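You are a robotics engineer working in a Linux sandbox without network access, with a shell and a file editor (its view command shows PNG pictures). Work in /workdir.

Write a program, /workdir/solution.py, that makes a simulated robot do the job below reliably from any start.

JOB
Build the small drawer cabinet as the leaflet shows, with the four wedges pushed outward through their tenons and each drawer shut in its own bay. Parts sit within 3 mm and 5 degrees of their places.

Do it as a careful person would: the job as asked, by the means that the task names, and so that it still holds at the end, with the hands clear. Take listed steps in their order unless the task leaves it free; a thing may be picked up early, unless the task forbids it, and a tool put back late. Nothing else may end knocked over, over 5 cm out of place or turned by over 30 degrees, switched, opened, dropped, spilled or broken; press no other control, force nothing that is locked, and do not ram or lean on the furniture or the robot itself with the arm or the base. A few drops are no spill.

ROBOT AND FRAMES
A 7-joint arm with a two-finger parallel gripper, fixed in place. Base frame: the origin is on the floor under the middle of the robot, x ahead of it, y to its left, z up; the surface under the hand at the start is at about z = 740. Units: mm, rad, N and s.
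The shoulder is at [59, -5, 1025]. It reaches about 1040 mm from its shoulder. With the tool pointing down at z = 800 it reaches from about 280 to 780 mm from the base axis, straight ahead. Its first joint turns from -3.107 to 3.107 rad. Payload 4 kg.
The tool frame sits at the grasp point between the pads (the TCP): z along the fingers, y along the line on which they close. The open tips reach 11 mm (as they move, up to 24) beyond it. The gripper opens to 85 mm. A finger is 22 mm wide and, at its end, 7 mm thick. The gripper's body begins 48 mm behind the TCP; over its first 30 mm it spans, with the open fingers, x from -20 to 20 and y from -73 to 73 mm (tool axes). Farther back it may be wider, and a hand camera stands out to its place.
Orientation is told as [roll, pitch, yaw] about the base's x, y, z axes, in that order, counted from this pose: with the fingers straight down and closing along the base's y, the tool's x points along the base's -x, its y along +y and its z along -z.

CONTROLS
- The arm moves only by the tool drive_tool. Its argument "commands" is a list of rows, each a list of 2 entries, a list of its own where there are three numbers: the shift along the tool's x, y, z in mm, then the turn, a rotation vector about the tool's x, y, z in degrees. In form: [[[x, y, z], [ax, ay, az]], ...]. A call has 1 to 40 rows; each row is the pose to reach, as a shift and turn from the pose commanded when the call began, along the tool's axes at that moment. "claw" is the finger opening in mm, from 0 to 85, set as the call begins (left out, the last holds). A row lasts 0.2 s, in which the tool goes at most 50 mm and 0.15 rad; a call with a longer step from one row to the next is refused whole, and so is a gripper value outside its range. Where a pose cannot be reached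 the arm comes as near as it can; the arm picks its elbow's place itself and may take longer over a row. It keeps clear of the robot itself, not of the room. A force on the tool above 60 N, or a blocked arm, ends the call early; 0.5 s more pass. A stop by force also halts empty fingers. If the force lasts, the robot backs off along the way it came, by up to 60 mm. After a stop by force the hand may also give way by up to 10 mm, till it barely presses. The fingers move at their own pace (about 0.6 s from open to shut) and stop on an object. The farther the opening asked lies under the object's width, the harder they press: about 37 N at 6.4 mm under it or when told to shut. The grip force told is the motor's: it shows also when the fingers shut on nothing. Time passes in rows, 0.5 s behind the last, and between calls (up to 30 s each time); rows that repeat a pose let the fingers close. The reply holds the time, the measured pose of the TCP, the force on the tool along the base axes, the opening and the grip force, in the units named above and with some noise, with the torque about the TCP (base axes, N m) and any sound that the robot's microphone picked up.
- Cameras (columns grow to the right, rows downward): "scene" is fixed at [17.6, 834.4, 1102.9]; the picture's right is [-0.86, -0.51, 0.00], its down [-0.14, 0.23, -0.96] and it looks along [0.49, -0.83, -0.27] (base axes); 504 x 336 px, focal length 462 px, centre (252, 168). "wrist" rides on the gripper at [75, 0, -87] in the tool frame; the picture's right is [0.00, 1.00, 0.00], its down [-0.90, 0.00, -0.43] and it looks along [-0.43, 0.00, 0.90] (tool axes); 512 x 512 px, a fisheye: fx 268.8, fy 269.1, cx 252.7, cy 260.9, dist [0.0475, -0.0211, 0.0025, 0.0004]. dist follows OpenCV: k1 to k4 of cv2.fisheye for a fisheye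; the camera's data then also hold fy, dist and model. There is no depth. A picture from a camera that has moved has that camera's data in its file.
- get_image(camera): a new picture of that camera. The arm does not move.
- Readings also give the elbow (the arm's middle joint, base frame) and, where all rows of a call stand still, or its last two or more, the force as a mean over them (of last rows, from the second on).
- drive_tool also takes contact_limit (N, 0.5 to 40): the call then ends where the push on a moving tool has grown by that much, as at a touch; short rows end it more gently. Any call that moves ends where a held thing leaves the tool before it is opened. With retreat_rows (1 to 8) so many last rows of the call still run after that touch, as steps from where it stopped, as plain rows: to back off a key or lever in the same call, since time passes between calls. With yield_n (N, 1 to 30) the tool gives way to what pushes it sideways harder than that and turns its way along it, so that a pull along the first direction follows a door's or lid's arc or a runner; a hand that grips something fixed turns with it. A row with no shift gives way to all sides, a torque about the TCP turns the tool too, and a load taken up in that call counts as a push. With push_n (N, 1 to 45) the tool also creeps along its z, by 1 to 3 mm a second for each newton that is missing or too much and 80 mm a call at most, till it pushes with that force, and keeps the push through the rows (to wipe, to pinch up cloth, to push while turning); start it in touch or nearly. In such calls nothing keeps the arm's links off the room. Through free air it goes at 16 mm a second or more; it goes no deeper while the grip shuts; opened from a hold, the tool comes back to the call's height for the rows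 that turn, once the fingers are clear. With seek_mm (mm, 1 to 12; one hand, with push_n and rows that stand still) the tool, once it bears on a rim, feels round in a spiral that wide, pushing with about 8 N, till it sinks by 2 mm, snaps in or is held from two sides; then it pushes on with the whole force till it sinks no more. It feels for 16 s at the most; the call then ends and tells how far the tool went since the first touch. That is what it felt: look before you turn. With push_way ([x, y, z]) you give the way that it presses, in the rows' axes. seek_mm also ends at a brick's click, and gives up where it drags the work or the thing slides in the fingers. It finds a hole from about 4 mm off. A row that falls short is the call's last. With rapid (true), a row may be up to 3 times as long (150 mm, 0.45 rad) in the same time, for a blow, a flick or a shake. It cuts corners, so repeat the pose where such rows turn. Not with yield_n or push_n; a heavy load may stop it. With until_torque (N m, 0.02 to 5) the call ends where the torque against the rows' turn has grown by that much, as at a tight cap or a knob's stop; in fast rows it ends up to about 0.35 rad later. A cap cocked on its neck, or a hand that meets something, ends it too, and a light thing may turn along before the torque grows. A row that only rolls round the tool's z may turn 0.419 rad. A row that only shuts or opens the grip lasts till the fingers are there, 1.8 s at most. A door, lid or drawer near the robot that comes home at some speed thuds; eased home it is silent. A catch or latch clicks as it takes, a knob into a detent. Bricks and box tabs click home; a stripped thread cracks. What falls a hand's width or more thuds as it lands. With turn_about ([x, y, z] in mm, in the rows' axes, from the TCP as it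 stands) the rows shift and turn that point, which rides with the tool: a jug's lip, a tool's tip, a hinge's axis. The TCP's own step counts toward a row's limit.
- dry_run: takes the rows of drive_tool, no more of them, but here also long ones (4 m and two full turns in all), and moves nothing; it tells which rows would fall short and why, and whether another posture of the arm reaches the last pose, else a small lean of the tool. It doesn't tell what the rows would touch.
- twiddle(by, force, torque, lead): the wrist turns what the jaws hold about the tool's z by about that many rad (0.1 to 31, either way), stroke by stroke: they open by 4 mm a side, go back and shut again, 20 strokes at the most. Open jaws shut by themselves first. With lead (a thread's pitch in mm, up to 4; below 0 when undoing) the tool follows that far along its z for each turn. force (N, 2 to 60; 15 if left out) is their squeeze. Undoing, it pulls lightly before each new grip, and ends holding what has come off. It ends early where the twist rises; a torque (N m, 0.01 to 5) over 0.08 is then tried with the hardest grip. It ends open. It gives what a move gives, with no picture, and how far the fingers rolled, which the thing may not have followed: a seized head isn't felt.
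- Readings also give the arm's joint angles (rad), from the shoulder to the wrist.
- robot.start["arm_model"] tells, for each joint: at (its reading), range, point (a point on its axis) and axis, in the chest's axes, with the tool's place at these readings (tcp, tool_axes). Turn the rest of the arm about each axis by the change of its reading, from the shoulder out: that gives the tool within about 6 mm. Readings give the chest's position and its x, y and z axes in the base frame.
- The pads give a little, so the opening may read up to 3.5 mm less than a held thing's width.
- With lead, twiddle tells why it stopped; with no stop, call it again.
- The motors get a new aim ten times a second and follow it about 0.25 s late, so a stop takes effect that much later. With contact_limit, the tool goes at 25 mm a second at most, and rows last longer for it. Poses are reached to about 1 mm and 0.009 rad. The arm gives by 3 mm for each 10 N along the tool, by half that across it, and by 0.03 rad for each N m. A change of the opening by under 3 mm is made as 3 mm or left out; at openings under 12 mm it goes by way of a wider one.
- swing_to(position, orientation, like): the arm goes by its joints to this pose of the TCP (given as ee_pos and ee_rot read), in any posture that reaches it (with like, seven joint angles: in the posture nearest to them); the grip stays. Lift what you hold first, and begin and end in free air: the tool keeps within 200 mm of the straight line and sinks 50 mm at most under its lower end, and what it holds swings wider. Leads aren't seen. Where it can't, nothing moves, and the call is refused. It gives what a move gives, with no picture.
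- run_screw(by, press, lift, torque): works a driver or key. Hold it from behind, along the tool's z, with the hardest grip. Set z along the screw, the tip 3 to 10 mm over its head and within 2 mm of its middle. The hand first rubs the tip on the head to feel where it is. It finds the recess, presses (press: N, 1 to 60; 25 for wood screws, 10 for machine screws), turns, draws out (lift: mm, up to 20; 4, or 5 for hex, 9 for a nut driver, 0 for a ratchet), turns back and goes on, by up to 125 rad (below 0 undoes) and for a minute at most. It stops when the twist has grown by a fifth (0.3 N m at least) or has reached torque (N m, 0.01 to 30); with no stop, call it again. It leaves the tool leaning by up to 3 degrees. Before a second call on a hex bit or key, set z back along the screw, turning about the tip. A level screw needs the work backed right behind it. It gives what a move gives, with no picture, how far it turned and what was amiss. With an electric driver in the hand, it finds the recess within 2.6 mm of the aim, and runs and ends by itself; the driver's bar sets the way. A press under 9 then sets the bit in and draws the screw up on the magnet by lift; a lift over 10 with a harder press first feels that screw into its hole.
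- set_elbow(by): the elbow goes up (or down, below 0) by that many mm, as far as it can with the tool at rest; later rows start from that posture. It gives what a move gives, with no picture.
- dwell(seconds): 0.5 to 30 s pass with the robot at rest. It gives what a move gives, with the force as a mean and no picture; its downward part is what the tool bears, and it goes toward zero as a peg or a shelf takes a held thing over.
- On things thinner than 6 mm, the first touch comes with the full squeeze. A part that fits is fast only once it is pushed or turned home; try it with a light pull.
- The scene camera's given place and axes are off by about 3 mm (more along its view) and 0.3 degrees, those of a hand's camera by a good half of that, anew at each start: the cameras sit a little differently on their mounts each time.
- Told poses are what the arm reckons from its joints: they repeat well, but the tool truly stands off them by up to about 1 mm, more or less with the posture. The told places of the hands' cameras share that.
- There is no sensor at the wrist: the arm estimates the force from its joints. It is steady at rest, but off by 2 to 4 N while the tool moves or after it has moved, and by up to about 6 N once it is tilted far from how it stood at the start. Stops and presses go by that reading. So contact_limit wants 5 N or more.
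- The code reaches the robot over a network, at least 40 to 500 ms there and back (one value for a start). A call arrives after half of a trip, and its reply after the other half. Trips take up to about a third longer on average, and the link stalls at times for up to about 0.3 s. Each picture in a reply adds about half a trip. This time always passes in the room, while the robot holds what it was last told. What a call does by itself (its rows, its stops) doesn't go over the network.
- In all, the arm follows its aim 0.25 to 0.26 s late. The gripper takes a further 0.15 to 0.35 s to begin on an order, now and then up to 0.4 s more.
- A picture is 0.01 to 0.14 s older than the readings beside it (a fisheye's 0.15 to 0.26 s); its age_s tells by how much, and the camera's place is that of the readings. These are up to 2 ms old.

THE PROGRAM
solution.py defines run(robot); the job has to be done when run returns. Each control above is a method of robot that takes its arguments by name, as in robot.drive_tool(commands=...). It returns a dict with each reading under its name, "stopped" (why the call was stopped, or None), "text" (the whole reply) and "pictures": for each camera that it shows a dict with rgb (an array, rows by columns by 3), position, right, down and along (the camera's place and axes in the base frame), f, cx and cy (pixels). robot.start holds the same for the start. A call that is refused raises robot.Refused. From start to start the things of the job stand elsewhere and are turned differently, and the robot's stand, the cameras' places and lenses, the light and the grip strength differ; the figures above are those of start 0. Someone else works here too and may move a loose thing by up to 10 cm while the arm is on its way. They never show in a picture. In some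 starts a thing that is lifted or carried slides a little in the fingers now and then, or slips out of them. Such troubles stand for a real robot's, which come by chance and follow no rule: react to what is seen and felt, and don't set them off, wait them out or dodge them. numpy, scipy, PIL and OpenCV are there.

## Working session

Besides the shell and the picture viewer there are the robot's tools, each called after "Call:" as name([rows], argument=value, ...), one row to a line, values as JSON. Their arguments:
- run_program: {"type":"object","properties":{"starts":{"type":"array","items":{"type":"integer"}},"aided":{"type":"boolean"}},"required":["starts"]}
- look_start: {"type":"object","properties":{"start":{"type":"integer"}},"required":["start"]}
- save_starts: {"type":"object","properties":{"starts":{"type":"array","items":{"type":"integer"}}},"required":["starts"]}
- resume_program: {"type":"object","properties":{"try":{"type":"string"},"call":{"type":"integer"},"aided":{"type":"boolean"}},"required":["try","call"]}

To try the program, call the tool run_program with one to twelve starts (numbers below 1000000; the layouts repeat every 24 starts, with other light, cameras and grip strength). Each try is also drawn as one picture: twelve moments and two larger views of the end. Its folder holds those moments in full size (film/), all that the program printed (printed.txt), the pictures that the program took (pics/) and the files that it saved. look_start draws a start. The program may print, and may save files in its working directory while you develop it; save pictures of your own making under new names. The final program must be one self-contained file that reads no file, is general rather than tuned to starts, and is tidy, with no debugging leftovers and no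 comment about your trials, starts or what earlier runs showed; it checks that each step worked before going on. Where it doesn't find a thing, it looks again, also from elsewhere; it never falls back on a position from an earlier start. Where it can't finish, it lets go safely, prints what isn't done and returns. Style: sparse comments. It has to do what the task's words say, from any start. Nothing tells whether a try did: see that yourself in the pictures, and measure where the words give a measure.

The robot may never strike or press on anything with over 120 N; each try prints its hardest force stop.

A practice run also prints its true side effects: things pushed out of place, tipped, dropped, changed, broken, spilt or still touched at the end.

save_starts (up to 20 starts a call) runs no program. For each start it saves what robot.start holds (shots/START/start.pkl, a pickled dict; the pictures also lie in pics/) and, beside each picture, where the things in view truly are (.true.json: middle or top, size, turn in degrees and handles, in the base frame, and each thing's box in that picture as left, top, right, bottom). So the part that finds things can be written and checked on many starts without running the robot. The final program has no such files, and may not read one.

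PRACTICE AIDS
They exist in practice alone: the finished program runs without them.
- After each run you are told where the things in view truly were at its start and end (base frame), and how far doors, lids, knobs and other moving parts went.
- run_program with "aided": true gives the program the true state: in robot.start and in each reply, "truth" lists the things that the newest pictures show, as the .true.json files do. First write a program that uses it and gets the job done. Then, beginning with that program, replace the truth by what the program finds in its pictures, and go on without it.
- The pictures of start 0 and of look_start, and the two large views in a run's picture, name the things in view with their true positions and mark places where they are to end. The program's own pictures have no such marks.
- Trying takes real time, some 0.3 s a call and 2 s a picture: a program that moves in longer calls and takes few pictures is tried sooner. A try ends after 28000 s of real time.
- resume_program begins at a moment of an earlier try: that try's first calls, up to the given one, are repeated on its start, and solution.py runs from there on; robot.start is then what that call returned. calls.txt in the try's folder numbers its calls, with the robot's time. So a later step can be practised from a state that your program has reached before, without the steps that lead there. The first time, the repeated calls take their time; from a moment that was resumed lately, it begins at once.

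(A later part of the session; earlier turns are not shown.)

```bash
cd /workdir && cat src/f_hand*
```

```text
# ---------------------------------------------------------------- looking and handling

class Worker:
    """Moves about, keeps the layout up to date, and takes and sets down things."""

    def __init__(self, robot):
        self.arm = Arm(robot)
        self.chain, self.layout = self.arm.chain, Layout(self.arm.chain)
        self.finder = self.held = self.grip = self.gripped = self.hold = self.feet = None
        self.droop = 0.0

    def planner(self, opening=None):
        gaps = {round(min(self.arm.gap, 85))} | ({round(opening)} if opening is not None else set())
        body = [gripper_balls(gap) for gap in gaps]
        if not self.held:
            lost = [(T, box) for t in self.layout.things if t.lost for T in self.slots(t) for box in SHAPES[t.kind].boxes]
            return Planner(self.chain, self.layout.solids(extra=lost), np.vstack(body), 45)
        for droop in {0, self.droop / 2, self.droop}:
            body.append(moved_balls(self.hold @ frame(-droop * self.grip.up), self.held.shape.balls()))
        return Planner(self.chain, self.layout.solids(self.held), np.vstack(body), 32, self.layout.hazard, self.slid())

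    def slid(self):
        """The balls of the held part as it would hang after a slide between the pads."""
        shape, down = self.held.shape, -self.arm.aim[2, :3] * (1, 0, 1)
        lever = apply(self.hold, shape.middle) * (1, 0, 1)
        most = 12 / max(15, np.linalg.norm(lever))
        turn = np.clip(np.arctan2(np.cross(lever, down)[1], lever @ down), -most, most)
        return np.vstack([moved_balls(frame(down * drop, rot=spin(Y * turn * share)) @ self.hold, shape.balls())
                          for drop, share in ((12 + self.droop, 0), (4, 0.5), (8, 1))])

    def reach(self, T, then=(), opening=None, easy=False):
        """Goes to a pose if there is a way. The fingers take their opening on the way if they have room for it."""
        arm = self.arm
        arm.raise_elbow()
        if flipped(arm.q):
            self.unwind(T)
        late = opening is not None and self.planner(opening).clearance(arm.aim) < min(3, self.planner().clearance(arm.aim))
        poses = self.planner(None if late else opening).route(arm.q, arm.aim, T, then, easy)
        if poses is None:
            return False
        arrived = arm.glide(poses, **({} if opening is None or late else {'claw': float(opening)}))
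        if arm.reply['stopped']:
            raise Trouble('the arm was stopped on its way')
        if late and arrived:
            arm.claw(opening)
        arm.settle()
        return arrived

    def unwind(self, goal=None):
        """Takes the hand high up, and the arm back to its usual posture, from where a goal is easy to reach."""
        def over(T, radius):
            azimuth, (heading, tilt) = np.clip(self.chain.polar(T[:3, 3])[1], -0.5, 0.9), tool_state(T)[3:]
            return tool_pose(*self.chain.place(radius, azimuth), 1190 if self.held else 1130, heading, tilt / 3)

        arm = self.arm
        for radius in (440, 520, 370):
            high, planner = over(arm.aim, radius), self.planner()
            poses = planner.route(arm.q, arm.aim, high) or planner.route(None, arm.aim, high)
            if poses and arm.glide(poses):
                usual = high if self.held else self.lookout(self.chain.polar(high[:3, 3])[1], radius, 1130, 0)
                with contextlib.suppress(arm.robot.Refused):
                    for T, posture in arm.untwisting():
                        note('untwist', pose(T), posture, planner.clearance(T, 200))  # dbg
                        if planner.clearance(T) > 25:
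                            arm.swing(T, posture)
                    return arm.stand_up(usual if goal is None else over(goal, radius))

    def go(self, T, then=(), opening=None):
        if not self.reach(T, then, opening):
            note('no route', pose(T), self.arm.q)  # dbg
            self.unwind(T)
            if not self.reach(T, then, opening):
                self.layout.barred.append(T)
                raise Trouble('the arm finds no way')

    def lookout(self, azimuth, radius, height, tilt):
        return tool_pose(*self.chain.place(radius, azimuth), height, azimuth, np.radians(tilt))

    def scan(self, xs, radius, height, tilt):
        """Pictures from above, in the directions of these places along the table."""
        views = []
        for x in xs:
            azimuth = min(1.25, self.chain.polar(apply(self.layout.room, (x, 0, 0)))[1])
            if self.reach(self.lookout(azimuth, radius, height, tilt), opening=0):
                views.append(self.arm.look())
        return views

    def outlooks(self, thing, distance, earlier, across, side):
        """Poses from where a thing shows well, the best first."""
        planner, cover = self.planner(), self.layout.cover(thing, self.held)
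        points = apply(thing.T, grid(*np.linspace(thing.shape.lo + 3, thing.shape.hi - 3, 3).T))
        centre, azimuth, options = thing.centre, self.chain.polar(thing.centre)[1], []
        for turn, tilt, scale in itertools.product(range(-150, 181, 30), (-20, 0, 20, 40, 58), (1, 1.3, 1.7)):
            T = tool_pose(0, 0, 0, azimuth + np.radians(turn), np.radians(tilt))
            T = shifted(T, centre - apply(T, (75 - 0.11 * distance * scale, 0, distance * scale - 87)))
            if self.chain.slack(T) < 8 or planner.clearance(T, 20) < 20:
                continue
            eye = (T @ self.arm.hand_eye)[:3, 3]
            shift, angle = apart(self.arm.aim, T)
            held = [(T @ self.hold, box) for box in self.held.shape.boxes] if self.held else []
            price = shift / 500 + angle / 150 + abs(turn) / 300 + abs(tilt) / 70 + 2 * scale + self.chain.strain(T)
            price += 6 * Boxes(cover + held).hide(eye, points).mean()
            price += sum(2.5 * np.exp(-(apart(view.tool, T)[1] / 60) ** 2) for view in earlier)
            if across is not None:
                price += 5 * max(0, 0.55 - abs(unit(eye - centre) @ across))
            if side is not None:
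                price += 4 * np.arccos(unit(eye - centre) @ unit(side))
            options.append((price, T))
        return [T for _, T in sorted(options, key=lambda option: option[0])]

    def watch(self, thing, distance, earlier=(), across=None, side=None):
        """A picture of a thing from near by, taken otherwise than the earlier ones."""
        for count in (5, 15):
            poses = self.outlooks(thing, distance, earlier, across, side)[:count]
            for easy, T in itertools.product((True, False), poses):
                if self.reach(T, opening=None if self.held or self.arm.gap < 32 else 0, easy=easy):
                    view = self.arm.look()
                    if self.held:
                        self.held.T = view.tool @ self.hold
                    return view
            note('no view')  # dbg
            if poses:
                self.unwind()
        raise Unseen(f'no view of the {thing.kind}')

    def calibrate(self):
        arm = self.arm
        arm.move(shifted(arm.aim, Z * max(0, 1090 - arm.aim[2, 3])), claw=85.0)
        arm.stand_up(self.lookout(np.radians(30), 400, 1120, 10))
        for azimuth in (50, 10, 70, None):
            if arm.calibrate(arm.look()):
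                return
            if azimuth is None:
                raise Failure('the fingers do not show in the hand camera')
            self.go(self.lookout(np.radians(azimuth), 490, 1120, 12))

    def find_rack(self):
        arm, views = self.arm, []
        for azimuth in (30, 62, 5, 72, -25):
            self.go(self.lookout(np.radians(azimuth), 490, 1120, 12), opening=0)
            views.append(arm.look())
            self.finder = Finder(views)
            found = views[1:] and self.finder.find(views, 'kit', (frame((0, 0, TABLE)), (-400, 1000, -800, 1000)), [], 8)
            if found:
                return views, frame((*found[0].T[:2, 3], TABLE), yaw_of(found[0].T))
        raise Trouble('the rack is nowhere to be seen')

    def collect(self, views, kinds):
        """Adds the things of these kinds that the views show, and returns the kinds that are still missing."""
        layout, missing = self.layout, []
        for kind in dict.fromkeys(kinds):
            need = kinds.count(kind)
            fits = self.finder.find(views, kind, (layout.room, (-280, 860, -240, 400)), layout.cover(), 2 * need + 1)
            layout.things += [Thing(kind, fit.T) for fit in fits[:need]]
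            missing += [kind] * (need - len(fits))
        return missing

    def sweeps(self):
        """Pictures of the whole table, from one side after another."""
        views = []
        for xs, *stance in (((-120, 120, 330, 520), 660, 1050, 22), ((600, 350, 100, -150), 430, 1060, 5),
                            ((-200, 0, 220, 420, 640), 610, 1000, 45), ((680, 430, 200, -50), 590, 1010, 0)):
            views = views[-5:] + self.scan(xs, *stance)
            yield views

    def hunt(self, views, kinds):
        for views in itertools.chain([views], self.sweeps()):
            kinds = self.collect(views, kinds)
            if not kinds:
                return
        raise Trouble('not found: ' + ', '.join(kinds))

    def survey(self):
        layout = self.layout
        views, room = self.find_rack()
        layout.furnish(room)
        layout.things = [Thing(kind, room @ T, racked=True) for kind, T in RACKED]
        layout.walls.append((room, (320, 860, 150, 470, 0, 270)))
        views += self.scan((-100, 130, 360, 600), 590, 1090, 14)
        self.hunt(views, ['plinth'])
        plinth = layout.cabinet = layout.things[-1]
        if not self.confirm(plinth):
            raise Trouble('the plinth does not show clearly')
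        note('height', plinth.T[2, 3])  # dbg
        if abs(plinth.T[2, 3] - TABLE) < 2.5:
            plinth.T = level(plinth.T, room)
        self.finder.depth_doubt = 0.0
        layout.furnish(Fit(views, SHAPES['kit'], level(room, plinth.T), spread(5, 5, 0, 0, 0, 1), plinth.boxes()).T)
        layout.things = [Thing(kind, layout.room @ T, racked=True) for kind, T in RACKED] + [plinth]
        self.hunt(views, ['top', 'shelf', 'shelf', *DRAWERS, *['wedge'] * 4])
        layout.leaflet = self.finder.leaflet(views, layout.room, layout.cover())
        layout.furniture += layout.leaflet
        for thing in layout.things:
            thing.unsure = thing.kind == 'wedge'
        for thing in layout.things:  # dbg
            note(thing.kind, pose(inv(layout.room) @ thing.T), versus(thing))  # dbg

    def follow(self, thing, views, reach=6.0):
        """Measures a thing that should be about where it was. Tells whether it is."""
        size = np.linalg.norm((thing.shape.hi - thing.shape.lo)[:2])
        limits = sliding(thing.T, reach, self.finder.depth_doubt, min(8.0, 110 * reach / size))
        if thing.racked:
            limits = spread(2.5 * reach if thing.kind == 'back' else 2.5, 2.5, 0.3, 0.7, 0.7, 1.5)
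        fit = Fit(views, thing.shape, thing.T, limits, self.layout.cover(thing), (0, 0, 0) if thing.racked else None)
        note('follow', thing.kind, round(fit.score, 2), fit.count, pose(inv(thing.T) @ fit.T), versus(thing, fit.T))  # dbg
        merit = fit.score + (0.12 * self.finder.marked(views, 'wedge', fit.T, []) if thing.kind == 'wedge' else 0)
        if merit > (0.33 if thing.racked or self.layout.fallen(thing) else 0.45) and fit.count > 20:
            thing.T = fit.T
            return True
        return False

    def refind(self, thing, view):
        """Looks round the place where a loose thing was."""
        area = frame((*thing.T[:2, 3], self.layout.room[2, 3])), (-220, 220, -220, 220)
        fits = self.finder.find([view], thing.kind, area, self.layout.cover(thing))
        if fits:
            note('moved', thing.kind, pose(inv(thing.T) @ fits[0].T))  # dbg
            thing.T = fits[0].T
        return bool(fits)

    def review(self, view, *without):
        """Follows the loose things that a picture shows well."""
        for thing in self.layout.things:
            if thing.racked or thing in without or thing.shape is not SHAPES[thing.kind] or self.layout.fallen(thing):
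                continue
            points = apply(thing.T, grid(*np.linspace(thing.shape.lo, thing.shape.hi, 4).T[:2], [thing.shape.hi[2] / 2]))
            if (np.linalg.norm(thing.centre - view.eye) < 330
                    and view.sees(points, Boxes(self.layout.cover(thing))).mean() > 0.9):
                thing.unsure = not self.follow(thing, [view], 4.0)
                if thing.unsure:
                    self.refind(thing, view)

    def confirm(self, thing):
        """Looks at an upright thing from near by. Tells whether its place and its front are sure."""
        views = []
        for _ in range(3):
            across = {'wedge': thing.T[:3, 0], 'plinth': thing.T[:3, 1]}.get(thing.kind)
            view = self.watch(thing, max(150, 0.8 * thing.shape.size), views, across)
            views.append(view)
            if not self.follow(thing, [view]):
                if not thing.racked and (self.refind(thing, view) or self.refind(thing, self.watch(thing, 330, views))):
                    views = []
                elif len(views) > 1:
                    return False
                continue
            self.review(view, thing)
            if thing.kind not in MARKS and thing.kind != 'wedge':
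                return True
            fit = self.finder.prove(views, thing.kind, thing.T, self.layout.cover(thing), 4.0)
            note('inspect', thing.kind, round(fit.score, 2), round(fit.lead, 2), versus(thing, fit.T))  # dbg
            if fit.merit > 0.47 and fit.lead > 0.07:
                thing.T = fit.T
                return True
        return False

    def inspect(self, thing):
        """Makes sure where a thing lies, and looks for it if it is not where it was."""
        if not thing.lost and not self.layout.fallen(thing) and not self.confirm(thing):
            note('TROUBLE (gone)', thing.kind)  # dbg
            thing.lost = True
        if thing.lost and not self.seek(thing):
            raise Failure(f'the {thing.kind} is nowhere to be seen')
        thing.unsure = thing.lost = False

    def update(self):
        """Looks at the things that are in doubt."""
        for _ in self.layout.things:
            for thing in sorted((t for t in self.layout.things if t.unsure or t.lost), key=lambda t: not t.lost)[:1]:
                thing.unsure = False
                with contextlib.suppress(Unseen):
                    self.inspect(thing)

    def slots(self, thing):
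        """The free places in the rack that a part fits in."""
        poses = [self.layout.room @ T for kind, T in RACKED if kind == thing.kind]
        return [T for T in poses if all(apart(T, other.T)[0] > 9 for other in self.layout.things if other is not thing)]

    def peer(self, thing, distance, reach, **how):
        """Looks for a part round where it is thought to be, from places side by side."""
        layout, views = self.layout, [self.watch(thing, distance, **how)]
        middle, planner = self.arm.aim, self.planner()
        for angle in np.radians([20, 110, 200, 290]):
            step = views[0].camera[:3, :2] @ (np.cos(angle), np.sin(angle)) * distance / 5
            poses = [shifted(middle, offset) for offset in (step, step + 30 * Z, step / 2, step + 60 * Z)]
            if any(planner.clearance(T) > 20 and self.reach(T, easy=True) for T in poses):
                views.append(self.arm.look())
        if len(views) < 3:
            raise Unseen(f'no room to look at the {thing.kind}')
        dump(self, thing, views, reach)  # dbg
        drawings = [(T, (-55, 55, -22, 0, 45, 310)) for T, _ in layout.leaflet]
        return Sighting(self.finder, views, thing.kind, thing.centre, reach, layout.cover(thing) + drawings,
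                        layout.solids(thing, extra=drawings), self.slots(thing))

    def examine(self, thing, first):
        """Looks from the side too at a part that a sighting seems to show. Tells whether it is there."""
        shape, sightings, pool = SHAPES[thing.kind], [first], first.likeliest()
        note('sighted', thing.kind, len(first.cloud), [(round(float(f.merit), 2), round(lean_of(f.T))) for f in pool], pool and (pose(pool[0].T).round(), versus(thing, pool[0].T)))  # dbg
        if not pool or pool[0].merit < 0.52:
            return False
        thing.T, thing.shape = pool[0].T, shape
        for _ in range(2):
            across = unit(np.cross(thing.T[:3, np.argmax(shape.hi - shape.lo)] + 0.01 * X, Z))
            with contextlib.suppress(Unseen):
                sightings.append(self.peer(thing, max(190, shape.size), shape.size / 2 + 40, across=across,
                                           earlier=[sighting.views[0] for sighting in sightings[1:]]))
                pool += sightings[-1].likeliest([fit.T for fit in pool[:3]])
            checks = max(([sighting.check(fit) for sighting in sightings] for fit in pool),
                         key=lambda fits: sum(fit.merit for fit in fits))
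            best, second = sorted(checks + checks[:1] * (len(checks) < 2), key=lambda fit: -fit.merit)[:2]
            note('examine', [round(float(f.merit), 2) for f in checks], best.bonus, pose(best.T).round(), versus(thing, best.T))  # dbg
            thing.T = best.T
            if second.merit > 0.75 and thing.kind != 'wedge':
                break
        reach = 25 if thing.kind == 'back' else 8
        thing.racked = lean_of(best.T) < 4 and any(apart(best.T, slot)[0] < reach for slot in first.slots)
        return best.merit > 0.7 and second.merit > 0.55

    def seek(self, thing):
        """Looks for a part that may lie anyhow, first where it was last and then all over the table."""
        room, was = self.layout.room, thing.T
        haze = Shape((-130, 130, -130, 130, 0, max(60, 0.8 * thing.shape.hi[2])))
        last = np.r_[thing.centre[:2], room[2, 3]]
        places = sorted(apply(room, grid(span(-160, 740, 225), (-110, 90, 290), [0])), key=lambda p: np.linalg.norm(p - last))
        looks = [(place, Z) for place in (last, *places)]
        looks[5:5] = [(last, room[:3, :3] @ side) for side in ((0, -1, 1), (0, 1, 1.5))]
        try:
            for place, side in looks:
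                thing.T, thing.shape, thing.racked = frame(place), haze, False
                with contextlib.suppress(Unseen):
                    if self.examine(thing, self.peer(thing, 260, 230, side=side)):
                        was = thing.T
                        return True
        finally:
            thing.T, thing.shape = was, SHAPES[thing.kind]
        return False

    def take(self, thing, grip, squared=False):
        """Grips a thing. With squared, the fingers stand as if it were level."""
        def poses():
            T = level(thing.T, thing.T) if squared else thing.T
            return T, hand_at(T, grip, grip.away), T @ grip.T

        arm, (planned, above, G) = self.arm, poses()
        self.go(above, [G], grip.opening)
        view = arm.look()
        there = self.follow(thing, [view], 1.5 if squared else 4.0)
        if not there or apart(planned, thing.T)[0] > 5:
            thing.lost = not there and self.layout.fallen(thing)
            raise Trouble(f'the {thing.kind} has moved')
        self.review(view, thing)
        if any(other.unsure for other in self.layout.things):
            raise Trouble('something has been moved')
        T, above, G = poses()
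        if self.layout.pick_price(T, grip, self.layout.solids(thing), -0.5) == np.inf:
            raise Trouble(f'something is in the way of the {thing.kind}')
        if arm.drive([above] + line(above, G, 5) + [G], contact_limit=12.0):
            reached = arm.tool
            arm.claw(0)
            note('gripped', thing.kind, 'gap', arm.gap, 'off', pose(inv(G) @ reached), 'F', arm.force)  # dbg
            if abs(arm.gap - grip.width) < 3:
                self.held, self.grip, self.droop = thing, grip, 0.0
                if not squared:
                    thing.origin = thing.T
                self.hold = self.gripped = pinched(grip, reached, thing.T)
                self.feet = self.see_feet(arm.look()) if thing.kind == 'back' else {}
                return
        arm.claw(grip.opening)
        arm.move(above)
        thing.lost = True
        raise Trouble(f'the {thing.kind} could not be gripped')

    def lift(self):
        arm = self.arm
        heights = (60, 40) if self.held.racked else (36,)
        height = next((h for h in heights if self.chain.slack(shifted(arm.aim, Z * h)) > 10), 25)
        low, high = shifted(arm.aim, Z * 20), shifted(arm.aim, Z * height)
        arm.glide(line(arm.aim, low, 7) + line(low, high, 15))
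        self.check_grip()
        if self.held.kind == 'back' and self.see_held(arm.look()) < 0.3:
            self.droop = 15.0
            raise Trouble('the back has slid in the fingers')

    def gripping(self):
        return self.held is not None and abs(self.arm.gap - self.grip.width) < 3

    def check_grip(self):
        if not self.gripping():
            raise Trouble(f'the {self.held.kind} has slipped out')

    def see_feet(self, view):
        """For each lower corner of the held back that shows: how much of an edge there is, by offset."""
        cover = self.layout.cover(self.held) + gripper_boxes(view.tool, view.gap)
        found = [Edges(view.of_hand(), foot, view.tool @ self.gripped, cover, 16) for foot in FEET]
        return {k: gaussian_filter1d(e.peaks()[0].mean(0), 1.5) for k, e in enumerate(found) if e.count > 3}

    def has_slid(self, view):
        """Whether a corner of the held back shows elsewhere than when it was gripped."""
        feet = self.see_feet(view)
        for k in feet.keys() & self.feet.keys():
            offsets = np.linspace(-16, 16, len(feet[k]))
            alike = np.correlate(feet[k], self.feet[k] * np.exp(-0.5 * (offsets / 6) ** 2), 'same')
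            note('foot', k, offsets[alike.argmax()], (alike[np.abs(offsets) <= 1].max() * 100).round(1), (alike.max() * 100).round(1), offsets[self.feet[k].argmax()], self.feet[k].max().round(2), offsets[feet[k].argmax()], feet[k].max().round(2))  # dbg
            if alike[np.abs(offsets) <= 1].max() < 0.25 * alike.max():
                return True
        return False

    def see_held(self, view, reach=9.0):
        """Measures how the held thing lies in the fingers, which leave it free only in the plane of the pads."""
        self.check_grip()
        thing, closing = self.held, np.abs(self.grip.T[:3, 1]).round()
        T, pivot = view.tool @ self.gripped, inv(self.gripped)[:3, 3]
        cover = self.layout.cover(thing) + gripper_boxes(view.tool, view.gap)

        def fitted(shifts, turn, coarse):
            limits = spread(*np.where(closing, 0.6, shifts), *np.where(closing, turn, 0.25))
            return Fit([view.of_hand()], thing.shape, T, limits, cover, pivot, coarse)

        edge_on = thing.kind in EDGE_ON and self.grip.width < 10
        if edge_on or thing.kind == 'wedge':
            fit, wide = fitted((1.2, 1.2, 0), 0, False), fitted((0, reach, 0), 0, thing.kind == 'wedge')
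        else:
            fit, wide = fitted(1.2, 0.8, False), fitted(reach, reach, True)
        note('held', thing.kind, round(fit.score, 2), round(wide.score, 2), fit.count, pose(inv(T) @ fit.T), pose(inv(T) @ wide.T), versus(thing, fit.T), 'nominal', versus(thing, T))  # dbg
        if not edge_on and wide.score > fit.score + 0.05:
            fit, self.gripped = wide, inv(view.tool) @ wide.T
        thing.T = fit.T if fit.score > 0.25 else T
        self.hold = inv(view.tool) @ thing.T
        return fit.score

    def let_go(self, way):
        arm, thing = self.arm, self.held
        thing.T, self.held = arm.tool @ self.hold, None
        arm.claw(release_opening(self.grip))
        arm.glide(line(arm.aim, shifted(arm.aim, way * 0.3), 8) + line(shifted(arm.aim, way * 0.3), shifted(arm.aim, way), 20))

    def set_down(self, T):
        """Sets the held thing down, unless it meets something on the way there. Tells whether it did."""
        arm, thing, rolled = self.arm, self.held, self.grip.up[2] < 0.5
        height = (80 if thing.kind == 'back' else 45) + self.droop
        self.go(shifted(T, Z * height) @ inv(self.hold), [T @ inv(self.hold)])
        self.check_grip()
        view = arm.look()
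        if not rolled:
            self.see_held(view)
        thing.T = view.tool @ self.hold
        self.review(view, thing)
        high, low = arm.aim, shifted(T, -Z * 0.7) @ inv(self.hold)
        arm.move(shifted(low, Z * (height - 20)), 15)
        arm.drive(line(arm.aim, low, 4) + [low], contact_limit=12.0)
        self.check_grip()
        early = (arm.tool - low)[2, 3] > (8 if thing.kind in EDGE_ON else 5) + self.droop
        if early and apart(T, thing.origin)[0] > 1:
            note('TROUBLE (early)', arm.tool[2, 3] - low[2, 3])  # dbg
            arm.move(high, 12)
            for other in self.layout.crowd(moved_balls(T, thing.shape.balls()), 110, thing, self.layout.cabinet):
                other.unsure = True
            return False
        over = Z * (apply(T, thing.shape.corners)[:, 2].max() + 40 - low[2, 3])
        self.let_go(over if rolled else (hand_at(T, self.grip, self.grip.away) - T @ self.grip.T)[:3, 3])
        thing.T, thing.lost = T, rolled or early or self.droop > 0
        return True

    def drag(self, thing, T, way, pressing):
        """Presses the fingertips on a thing and draws it along, or pushes it ahead of them."""
        arm, before = self.arm, thing.T
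        self.go(shifted(T, 30 * Z), [T, shifted(T, way)], 0)
        if pressing:
            arm.move(shifted(T, 5 * Z), 8)
            rows = [arm.aim] * 7 + line(arm.aim, shifted(arm.aim, way), 5)
            arm.drive(rows + rows[-1:], push_n=7.0, push_way=(-arm.aim[2, :3]).tolist())
        elif arm.drive(line(arm.aim, T, 4) + [T], contact_limit=8.0):
            arm.drive(line(T, shifted(T, way), 5), contact_limit=8.0)
        note('dragged', thing.kind, way, pressing, pose(inv(shifted(T, way)) @ arm.tool), arm.force)  # dbg
        arm.move(shifted(arm.aim, 35 * Z), 12)
        arm.aim, thing.T, thing.lost = arm.tool, shifted(thing.T, way), True
        self.inspect(thing)
        if apart(before, thing.T)[0] < 8:
            self.layout.barred += [T, T]

    def carry(self, thing, grip, T):
        self.take(thing, grip)
        self.lift()
        if not self.set_down(T):
            self.set_down(thing.origin)
            raise Trouble(f'something lies where the {thing.kind} was to go')
        thing.racked = False
```

```bash
cd /workdir && cat src/d_arm*
```

```text
# ---------------------------------------------------------------- the arm

class Trouble(Exception):
    """A step didn't work out."""


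class Unseen(Trouble):
    """There is no place to look at a thing from."""


class Failure(Exception):
    """The job can't go on."""


def tool_pose(x, y, z, heading, tilt):
    """The fingers close along a level line, and lean by tilt towards the heading of the camera's side."""
    c, s, ct, st = np.cos(heading), np.sin(heading), np.cos(tilt), np.sin(tilt)
    return np.array([[c * ct, s, c * st, x], [s * ct, -c, s * st, y], [st, 0, -ct, z], [0, 0, 0, 1]])


def tool_state(T):
    heading = np.arctan2(T[0, 1], -T[1, 1])
    return np.r_[T[:3, 3], heading, np.arctan2(T[0, 2] * np.cos(heading) + T[1, 2] * np.sin(heading), -T[2, 2])]


def between(A, B, share):
    turn = Rotation.from_matrix(A[:3, :3].T @ B[:3, :3]).as_rotvec()
    return frame(A[:3, 3] + share * (B - A)[:3, 3], rot=A[:3, :3] @ spin(turn * share))


def line(A, B, step=35.0, turn=7.4):
    """Poses from just after A up to B, in steps of so many mm and degrees at the most."""
    count = int(max(1, *np.ceil(np.divide(apart(A, B), (step, turn)))))
    return [between(A, B, k / count) for k in range(1, count + 1)]


# the robot's own mast and the head on it
MAST = Boxes([(frame(), (-50, -40, 149, 159, 700, 1600)), (frame(), (-70, 40, 75, 285, 1455, 1590))])


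def flipped(q):
    """Whether the forearm is twisted round, with the wrist bent against it."""
    return q[5] < 0 and abs(q[4]) > 1.5


class Chain:
    """The joints. They follow a path as the arm does, by the least joint motion."""

    def __init__(self, start):
        model = start['arm_model']
        chest = frame(start['chest position'], rot=np.array(start['chest axes']).T)
        self.at, self.range = np.array(model['at']), np.array(model['range'])
        self.points, self.axes = apply(chest, model['point']), unit(np.array(model['axis']) @ chest[:3, :3].T)
        self.tool = chest @ frame(model['tcp'], rot=Rotation.from_matrix(np.array(model['tool_axes']).T).as_matrix())
        self.shoulder = np.r_[self.points[0, :2], self.points[1, 2]]
        self.hand = np.linalg.norm(self.points[5] - self.tool[:3, 3])
        self.range += np.outer([0.05, 0.05, 0.05, 0.03, 0.08, 0.04, 0], (1, -1))
        self.range[3, 0] = 0.22

    def forward(self, q):
        R, t, points, axes = np.eye(3), np.zeros(3), [], []
        for point, axis, turn in zip(self.points, self.axes, spin(self.axes * (q - self.at)[:, None])):
            points.append(R @ point + t)
            axes.append(R @ axis)
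            R = R @ turn
            t = points[-1] - R @ point
        return frame(t, rot=R) @ self.tool, np.array(points), np.array(axes)

    def follow(self, q, T):
        """The joints and their places at a nearby pose, or None where one comes to its end."""
        before = q
        for _ in range(6):
            now, points, axes = self.forward(q)
            error = np.r_[(T - now)[:3, 3] / 1000, Rotation.from_matrix(T[:3, :3] @ now[:3, :3].T).as_rotvec()]
            if np.abs(error).max() < 0.002:
                fine = (q >= self.range[:, 0]).all() and (q <= self.range[:, 1]).all()
                return (q, points) if fine and np.abs(q - before).max() < 0.7 else None
            J = np.hstack([np.cross(axes, now[:3, 3] - points) / 1000, axes]).T
            step = J.T @ np.linalg.solve(J @ J.T + 1e-6 * np.eye(6), error)
            if not self.range[6, 0] < q[6] + step[6] < self.range[6, 1]:
                J[:, 6] = 0
                step = J.T @ np.linalg.solve(J @ J.T + 1e-6 * np.eye(6), error)
            q = q + step
        return None

    def wrist(self, T):
        """With the elbow up: the wrist's distance from the shoulder, and the forearm's axes, along and inward."""
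        wrist = T[:3, 3] - self.hand * T[:3, 2] - self.shoulder
        d = np.linalg.norm(wrist)
        c = np.clip((d * d + FOREARM ** 2 - UPPER_ARM ** 2) / (2 * d * FOREARM), -1, 1)
        s, out, up = np.sqrt(1 - c * c), wrist / d, unit(Z - wrist * wrist[2] / d ** 2)
        return d, c * out - s * up, -s * out - c * up

    def slack(self, T):
        """By how many mm the wrist lies within the arm's reach."""
        d, forearm, _ = self.wrist(T)
        return min(d - 250, 728 - d, 200 * (1.97 - np.arccos(np.clip(forearm @ T[:3, 2], -1, 1))))

    def strain(self, T):
        """A price for a wrist that is straight or bent backwards, where its joints spin."""
        _, forearm, inward = self.wrist(T)
        return 6 * max(0, 0.35 - np.arctan2(inward @ T[:3, 2], forearm @ T[:3, 2]))

    def sag(self, q):
        """How far the elbow can rise with the wrist at rest, without coming near the mast."""
        points = self.forward(q)[1]
        axis = unit(points[5] - self.shoulder)
        hub = self.shoulder + axis * (axis @ (points[3] - self.shoulder))
        top = hub + unit(Z - axis * axis[2]) * np.linalg.norm(points[3] - hub)
        near = MAST.distance(np.array([top, points[3]])).min(0)
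        return top[2] - points[3, 2] if near[0] > min(70, near[1]) else 0.0

    def polar(self, point):
        x, y = point[:2] - self.shoulder[:2]
        return np.hypot(x, y), np.arctan2(y, x)

    def place(self, radius, azimuth):
        return self.shoulder[0] + radius * np.cos(azimuth), self.shoulder[1] + radius * np.sin(azimuth)


class Planner:
    """Finds a way for a body (balls in the tool's frame) among solids; if it can, also for where a load may slide to."""

    def __init__(self, chain, solids, body, step, hazard=None, slid=None):
        self.chain, self.solids, self.body, self.step, self.hazard = chain, solids, body, step, hazard
        self.random, self.slid = np.random.default_rng(0), None if slid is None else Planner(chain, solids, slid, step)

    def clearance(self, T, enough=30.0):
        return self.solids.clearance(np.c_[apply(T, self.body[:, :3]), self.body[:, 3]], enough)

    def posture(self, q, poses):
        """The joints after the poses, or None where the arm can't follow or its links come too near."""
        def links(points):
            return np.vstack([np.linspace(points[2], points[3], 3), np.linspace(points[3], points[5], 6)[1:]])

        least = min(63, MAST.distance(links(self.chain.forward(q)[1])).min() - 1)
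        for T in poses:
            found = self.chain.follow(q, T)
            if found is None:
                return None
            q, points = found[0], links(found[1])
            if MAST.distance(points).min() < least or self.solids.clearance(np.c_[points, np.full(8, 58.0)]) < 5:
                return None
        return q

    def sketch(self, a, b):
        """A random way between two states in radius, azimuth, height, heading and tilt."""
        pick, chance = self.random.uniform, lambda p: self.random.random() < p
        b = b.copy()
        if chance(0.35):
            b[3] -= 2 * np.pi * np.sign(b[3] - a[3] + 1e-9)
        low = min(a[2], b[2])
        height = low + (max(1150, a[2], b[2]) - low) * pick() ** 2
        rise, sink, out, back = a.copy(), b.copy(), a.copy(), b.copy()
        for near, via in ((rise, out), (sink, back)):
            if chance(0.5):
                via[0] = pick(340, 640)
            if chance(0.25):
                via[1] += pick(-0.4, 0.4)
            if chance(0.3):
                via[4] *= pick(-0.2, 0.6)
            if height < via[2] and chance(0.35):
                near[:2], via[2] = via[:2], height
            else:
                via[2] = max(via[2], height)
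                near[2] += (via[2] - near[2]) * self.random.choice([0, 1, pick()])
        if chance(0.5):
            out[3], back[3] = a[3] + np.sort(pick(0, 1, 2)) * (b[3] - a[3])
        return np.array([a, rise, out, back, sink, b])

    def lengths(self, way):
        d = np.diff(way, axis=0)
        shift = np.sqrt(d[:, 0] ** 2 + (d[:, 1] * np.maximum(way[1:, 0], way[:-1, 0])) ** 2 + d[:, 2] ** 2)
        return np.maximum(shift / self.step, np.hypot(d[:, 3], d[:, 4]) / 0.13)

    def effort(self, way):
        if self.hazard is None:
            return np.ceil(self.lengths(way)).sum()
        radius, azimuth, height = np.linspace(way[:-1], way[1:], 7).T[:3]
        return self.lengths(way) @ (1 + self.hazard(np.stack([*self.chain.place(radius, azimuth), height], -1)).mean(1))

    def route(self, q, A, B, then=(), easy=False):
        """Poses from A to B, from where the arm can go on through the poses then. Without q, joints don't count."""
        def clear(way, margin, slid):
            counts = np.ceil(self.lengths(way) - 1e-6).astype(int)
            states = [s for p, r, n in zip(way, way[1:], counts) for s in np.linspace(p, r, n + 1)[1:]]
            poses = [tool_pose(*self.chain.place(*s[:2]), *s[2:]) for s in states[:-1]]
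            if not self.blocked(poses, ends, margin, 0.12):
                poses = [T for P, Q in zip([A] + poses, poses + [B]) for T in line(P, Q, 48)]
                return None if self.grazes([A] + poses, 0.04) or slid and slid.grazes([A] + poses, 0.3) else poses

        def followed(poses, twists):
            if q is None:
                return True
            last = self.posture(q, poses + after)
            return (last is not None and flipped(last) <= flipped(q)
                    and (np.abs(last[[2, 4]]) < np.maximum(twists, np.abs(q[[2, 4]]))).all())

        a, b = (np.r_[self.chain.polar(s), s[2:]] for s in (tool_state(A), tool_state(B)))
        b[3] = a[3] + wrap(b[3] - a[3])
        ways = sorted([np.array([a, b])] + [self.sketch(a, b) for _ in range(600)], key=self.effort)
        ends = [(T[:3, 3], T[:3, :3], self.clearance(T) - 1) for T in (A, B)]
        after = [T for P, Q in zip([B, *then], then) for T in line(P, Q)]
        demands = [(22, (1.5, 1.5), self.slid), (10, (1.5, 2.2), self.slid), (10, (1.5, 2.2), None), (5, (2.2, 3.0), None)]
        for margin, twists, slid in dict.fromkeys(demands[:1] if easy else demands):
            misses, skip = {}, {}
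            for k, way in enumerate(ways):
                turn = round(way[-1, 3], 2)
                poses = k >= skip.get(turn, 0) and clear(way, margin, slid)
                if poses and followed(poses, twists):
                    for other in self.variants(way) if self.hazard and len(way) > 2 else ():
                        safer = clear(other, margin, slid)
                        if safer and followed(safer, twists):
                            way[:], poses = other, safer
                    if self.hazard: note('route', margin, slid is not None)  # dbg
                    return poses
                if poses:
                    misses[turn] = misses.get(turn, 0) + 1
                    skip[turn] = k + 4 * misses[turn]
        return None

    def variants(self, way):
        """Ways that take less effort than a way does at the time, and differ less and less from it."""
        for size in np.linspace(1.2, 0.3, 320):
            other, first = way.copy(), self.random.integers(1, 5)
            step = size * self.random.normal(size=5) * (50, 0.09, 50, 0.4, 0.15) * (self.random.random(5) < 0.45)
            other[first:min(5, first + self.random.integers(1, 5))] += step
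            if self.effort(other) < 0.99 * self.effort(way):
                yield other

    def grazes(self, poses, growth):
        """Whether the body comes too near in one of those steps in which a thin thing could be skipped."""
        gaps = [self.clearance(T) for T in poses]
        close = [T for P, Q, a, b in zip(poses, poses[1:], gaps, gaps[1:]) if a + b < apart(P, Q) @ np.array([1, 2.5])
                 for T in line(P, Q, 6, 2)]
        return self.blocked(close[:-1], [(poses[k][:3, 3], poses[k][:3, :3], gaps[k] - 1) for k in (0, -1)], 4, growth)

    def blocked(self, poses, ends, margin, growth):
        """Whether a pose comes too near. From the ends on, the gap has to grow to the margin."""
        for k in self.random.permutation(len(poses)):
            T = poses[k]
            need = min(margin, *(gap + growth * (np.linalg.norm(T[:3, 3] - p) + 40 * np.abs(T[:3, :3] - R).max())
                                 for p, R, gap in ends))
            if self.chain.slack(T) < 0 or self.clearance(T, margin) < need:
                return True
        return False


class Arm:
    """The robot's controls, and the pose that it was last told to take (aim)."""

    def __init__(self, robot):
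        self.robot, self.chain, self.mount = robot, Chain(robot.start), np.eye(4)
        self.read(robot.start)
        self.aim, self.raised = self.tool, None
        hand_eye = inv(self.tool) @ camera_pose(robot.start['pictures']['wrist'])
        self.hand_eye = HAND_EYE if np.less(apart(hand_eye, HAND_EYE), (2.5, 0.6)).all() else hand_eye

    def read(self, reply):
        self.tool = frame(reply['ee_pos'], rot=Rotation.from_euler('xyz', reply['ee_rot']).as_matrix() @ READ_ZERO)
        self.gap, self.q = reply['finger_gap'], np.array(reply['joint angles'])
        self.force, self.reply = np.array(reply['force']), reply

    def drive(self, poses, **options):
        """Goes through the poses and tells whether it got to the last."""
        for first in range(0, len(poses), 40):
            start = self.aim
            rows = [inv(start) @ T for T in poses[first:first + 40]]
            commands = [[T[:3, 3].tolist(), Rotation.from_matrix(T[:3, :3]).as_rotvec(degrees=True).tolist()]
                        for T in rows]
            self.read(self.robot.drive_tool(commands=commands, **options))
            last = start @ rows[-1]
            self.aim = frame(last[:3, 3], rot=Rotation.from_matrix(last[:3, :3]).as_matrix())
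            shift, turn = apart(self.aim, self.tool)
            if self.reply['stopped'] or shift > 7 or turn > 4:
                note('stop', self.reply['stopped'], 'off %.1f %.1f' % (shift, turn), self.force, self.q)  # dbg
                self.aim = self.halt([start] + poses[first:first + 40])
                return False
        return True

    def halt(self, poses):
        """The aim after a stop: on the poses' line, as far along as the tool got."""
        way = [T for A, B in zip(poses, poses[1:]) for T in line(A, B, 0.3 if apart(A, self.tool)[0] < 12 else 50)]
        nearest = min(way, key=lambda T: np.linalg.norm((T - self.tool)[:3, 3]))
        return nearest if np.less(apart(nearest, self.tool), (2.5, 1.5)).all() else self.tool

    def settle(self):
        """In free air: draws the remembered aim towards the measured pose."""
        step = inv(self.aim) @ self.tool
        self.aim = nudged(self.aim, 0.25 * np.r_[step[:3, 3], Rotation.from_matrix(step[:3, :3]).as_rotvec()])

    def glide(self, poses, **options):
        """Like drive, but it sets off and comes to rest gently."""
        poses = [between(self.aim, poses[0], 0.35)] + poses
        return self.drive(poses[:-1] + [between(*poses[-2:], 0.7)] + poses[-1:] * 2, **options)

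    def move(self, T, step=30.0, **options):
        return self.glide(line(self.aim, T, step), **options)

    def claw(self, opening):
        self.drive([self.aim], claw=float(opening))

    def raise_elbow(self):
        sag = self.chain.sag(self.q)
        if sag > 15 and self.reply is not self.raised:
            before = self.q  # dbg
            self.read(self.robot.set_elbow(by=float(min(sag + 5, 400))))
            self.raised = self.reply
            note('elbow', round(sag), round(self.chain.sag(self.q)), before, self.q, pose(inv(self.aim) @ self.tool))  # dbg
            if apart(self.aim, self.tool)[0] > 2.5:
                self.aim = self.tool

    def swing(self, T, like):
        angles = Rotation.from_matrix(T[:3, :3] @ READ_ZERO).as_euler('xyz')
        self.read(self.robot.swing_to(position=T[:3, 3].tolist(), orientation=angles.tolist(),
                                      like=list(map(float, like))))
        self.aim = T if apart(T, self.tool)[0] < 4 else self.tool

    def untwisting(self):
        """The postures in which a twisted forearm turns back, with the wrist nearly straight."""
        q = self.q
        postures = [np.r_[q[:5], 0.25 * np.sign(q[5]), q[6]], np.r_[q[:4], 0, 0.25, np.clip(wrap(q[4] + q[6]), -3, 3)]]
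        return [(self.chain.forward(posture)[0], posture) for posture in postures] if abs(q[4]) > 1.5 else []

    def stand_up(self, T):
        """Goes to a high pose with the elbow up."""
        azimuth = self.chain.polar(T[:3, 3])[1]
        self.swing(T, [azimuth, 0.35, 0, 1.4, 0, 1.4, wrap(tool_state(T)[3] - azimuth)])

    def calibrate(self, view):
        """Corrects the camera's told place by where the open fingers show. Tells whether they do."""
        view, limits = view.of_hand(), spread(6, 6, 6, 0.3, 0.3, 0.3)
        fit = Fit([view], pads_shape(), view.tool, limits, (), self.hand_eye[:3, 3])
        fit = Fit([view], pads_shape(), fit.T, limits, (), self.hand_eye[:3, 3], False)
        if fit.score > 0.7:
            self.mount[:] = inv(view.told) @ view.tool @ inv(fit.T) @ view.told
        note('calibrated', round(fit.score, 2), pose(self.mount))  # dbg
        return fit.score > 0.7

    def look(self):
        view = View(self.robot.get_image(camera='wrist')['pictures']['wrist'], self.hand_eye, self.gap, self.mount)
        self.tool = view.tool
        return view
```

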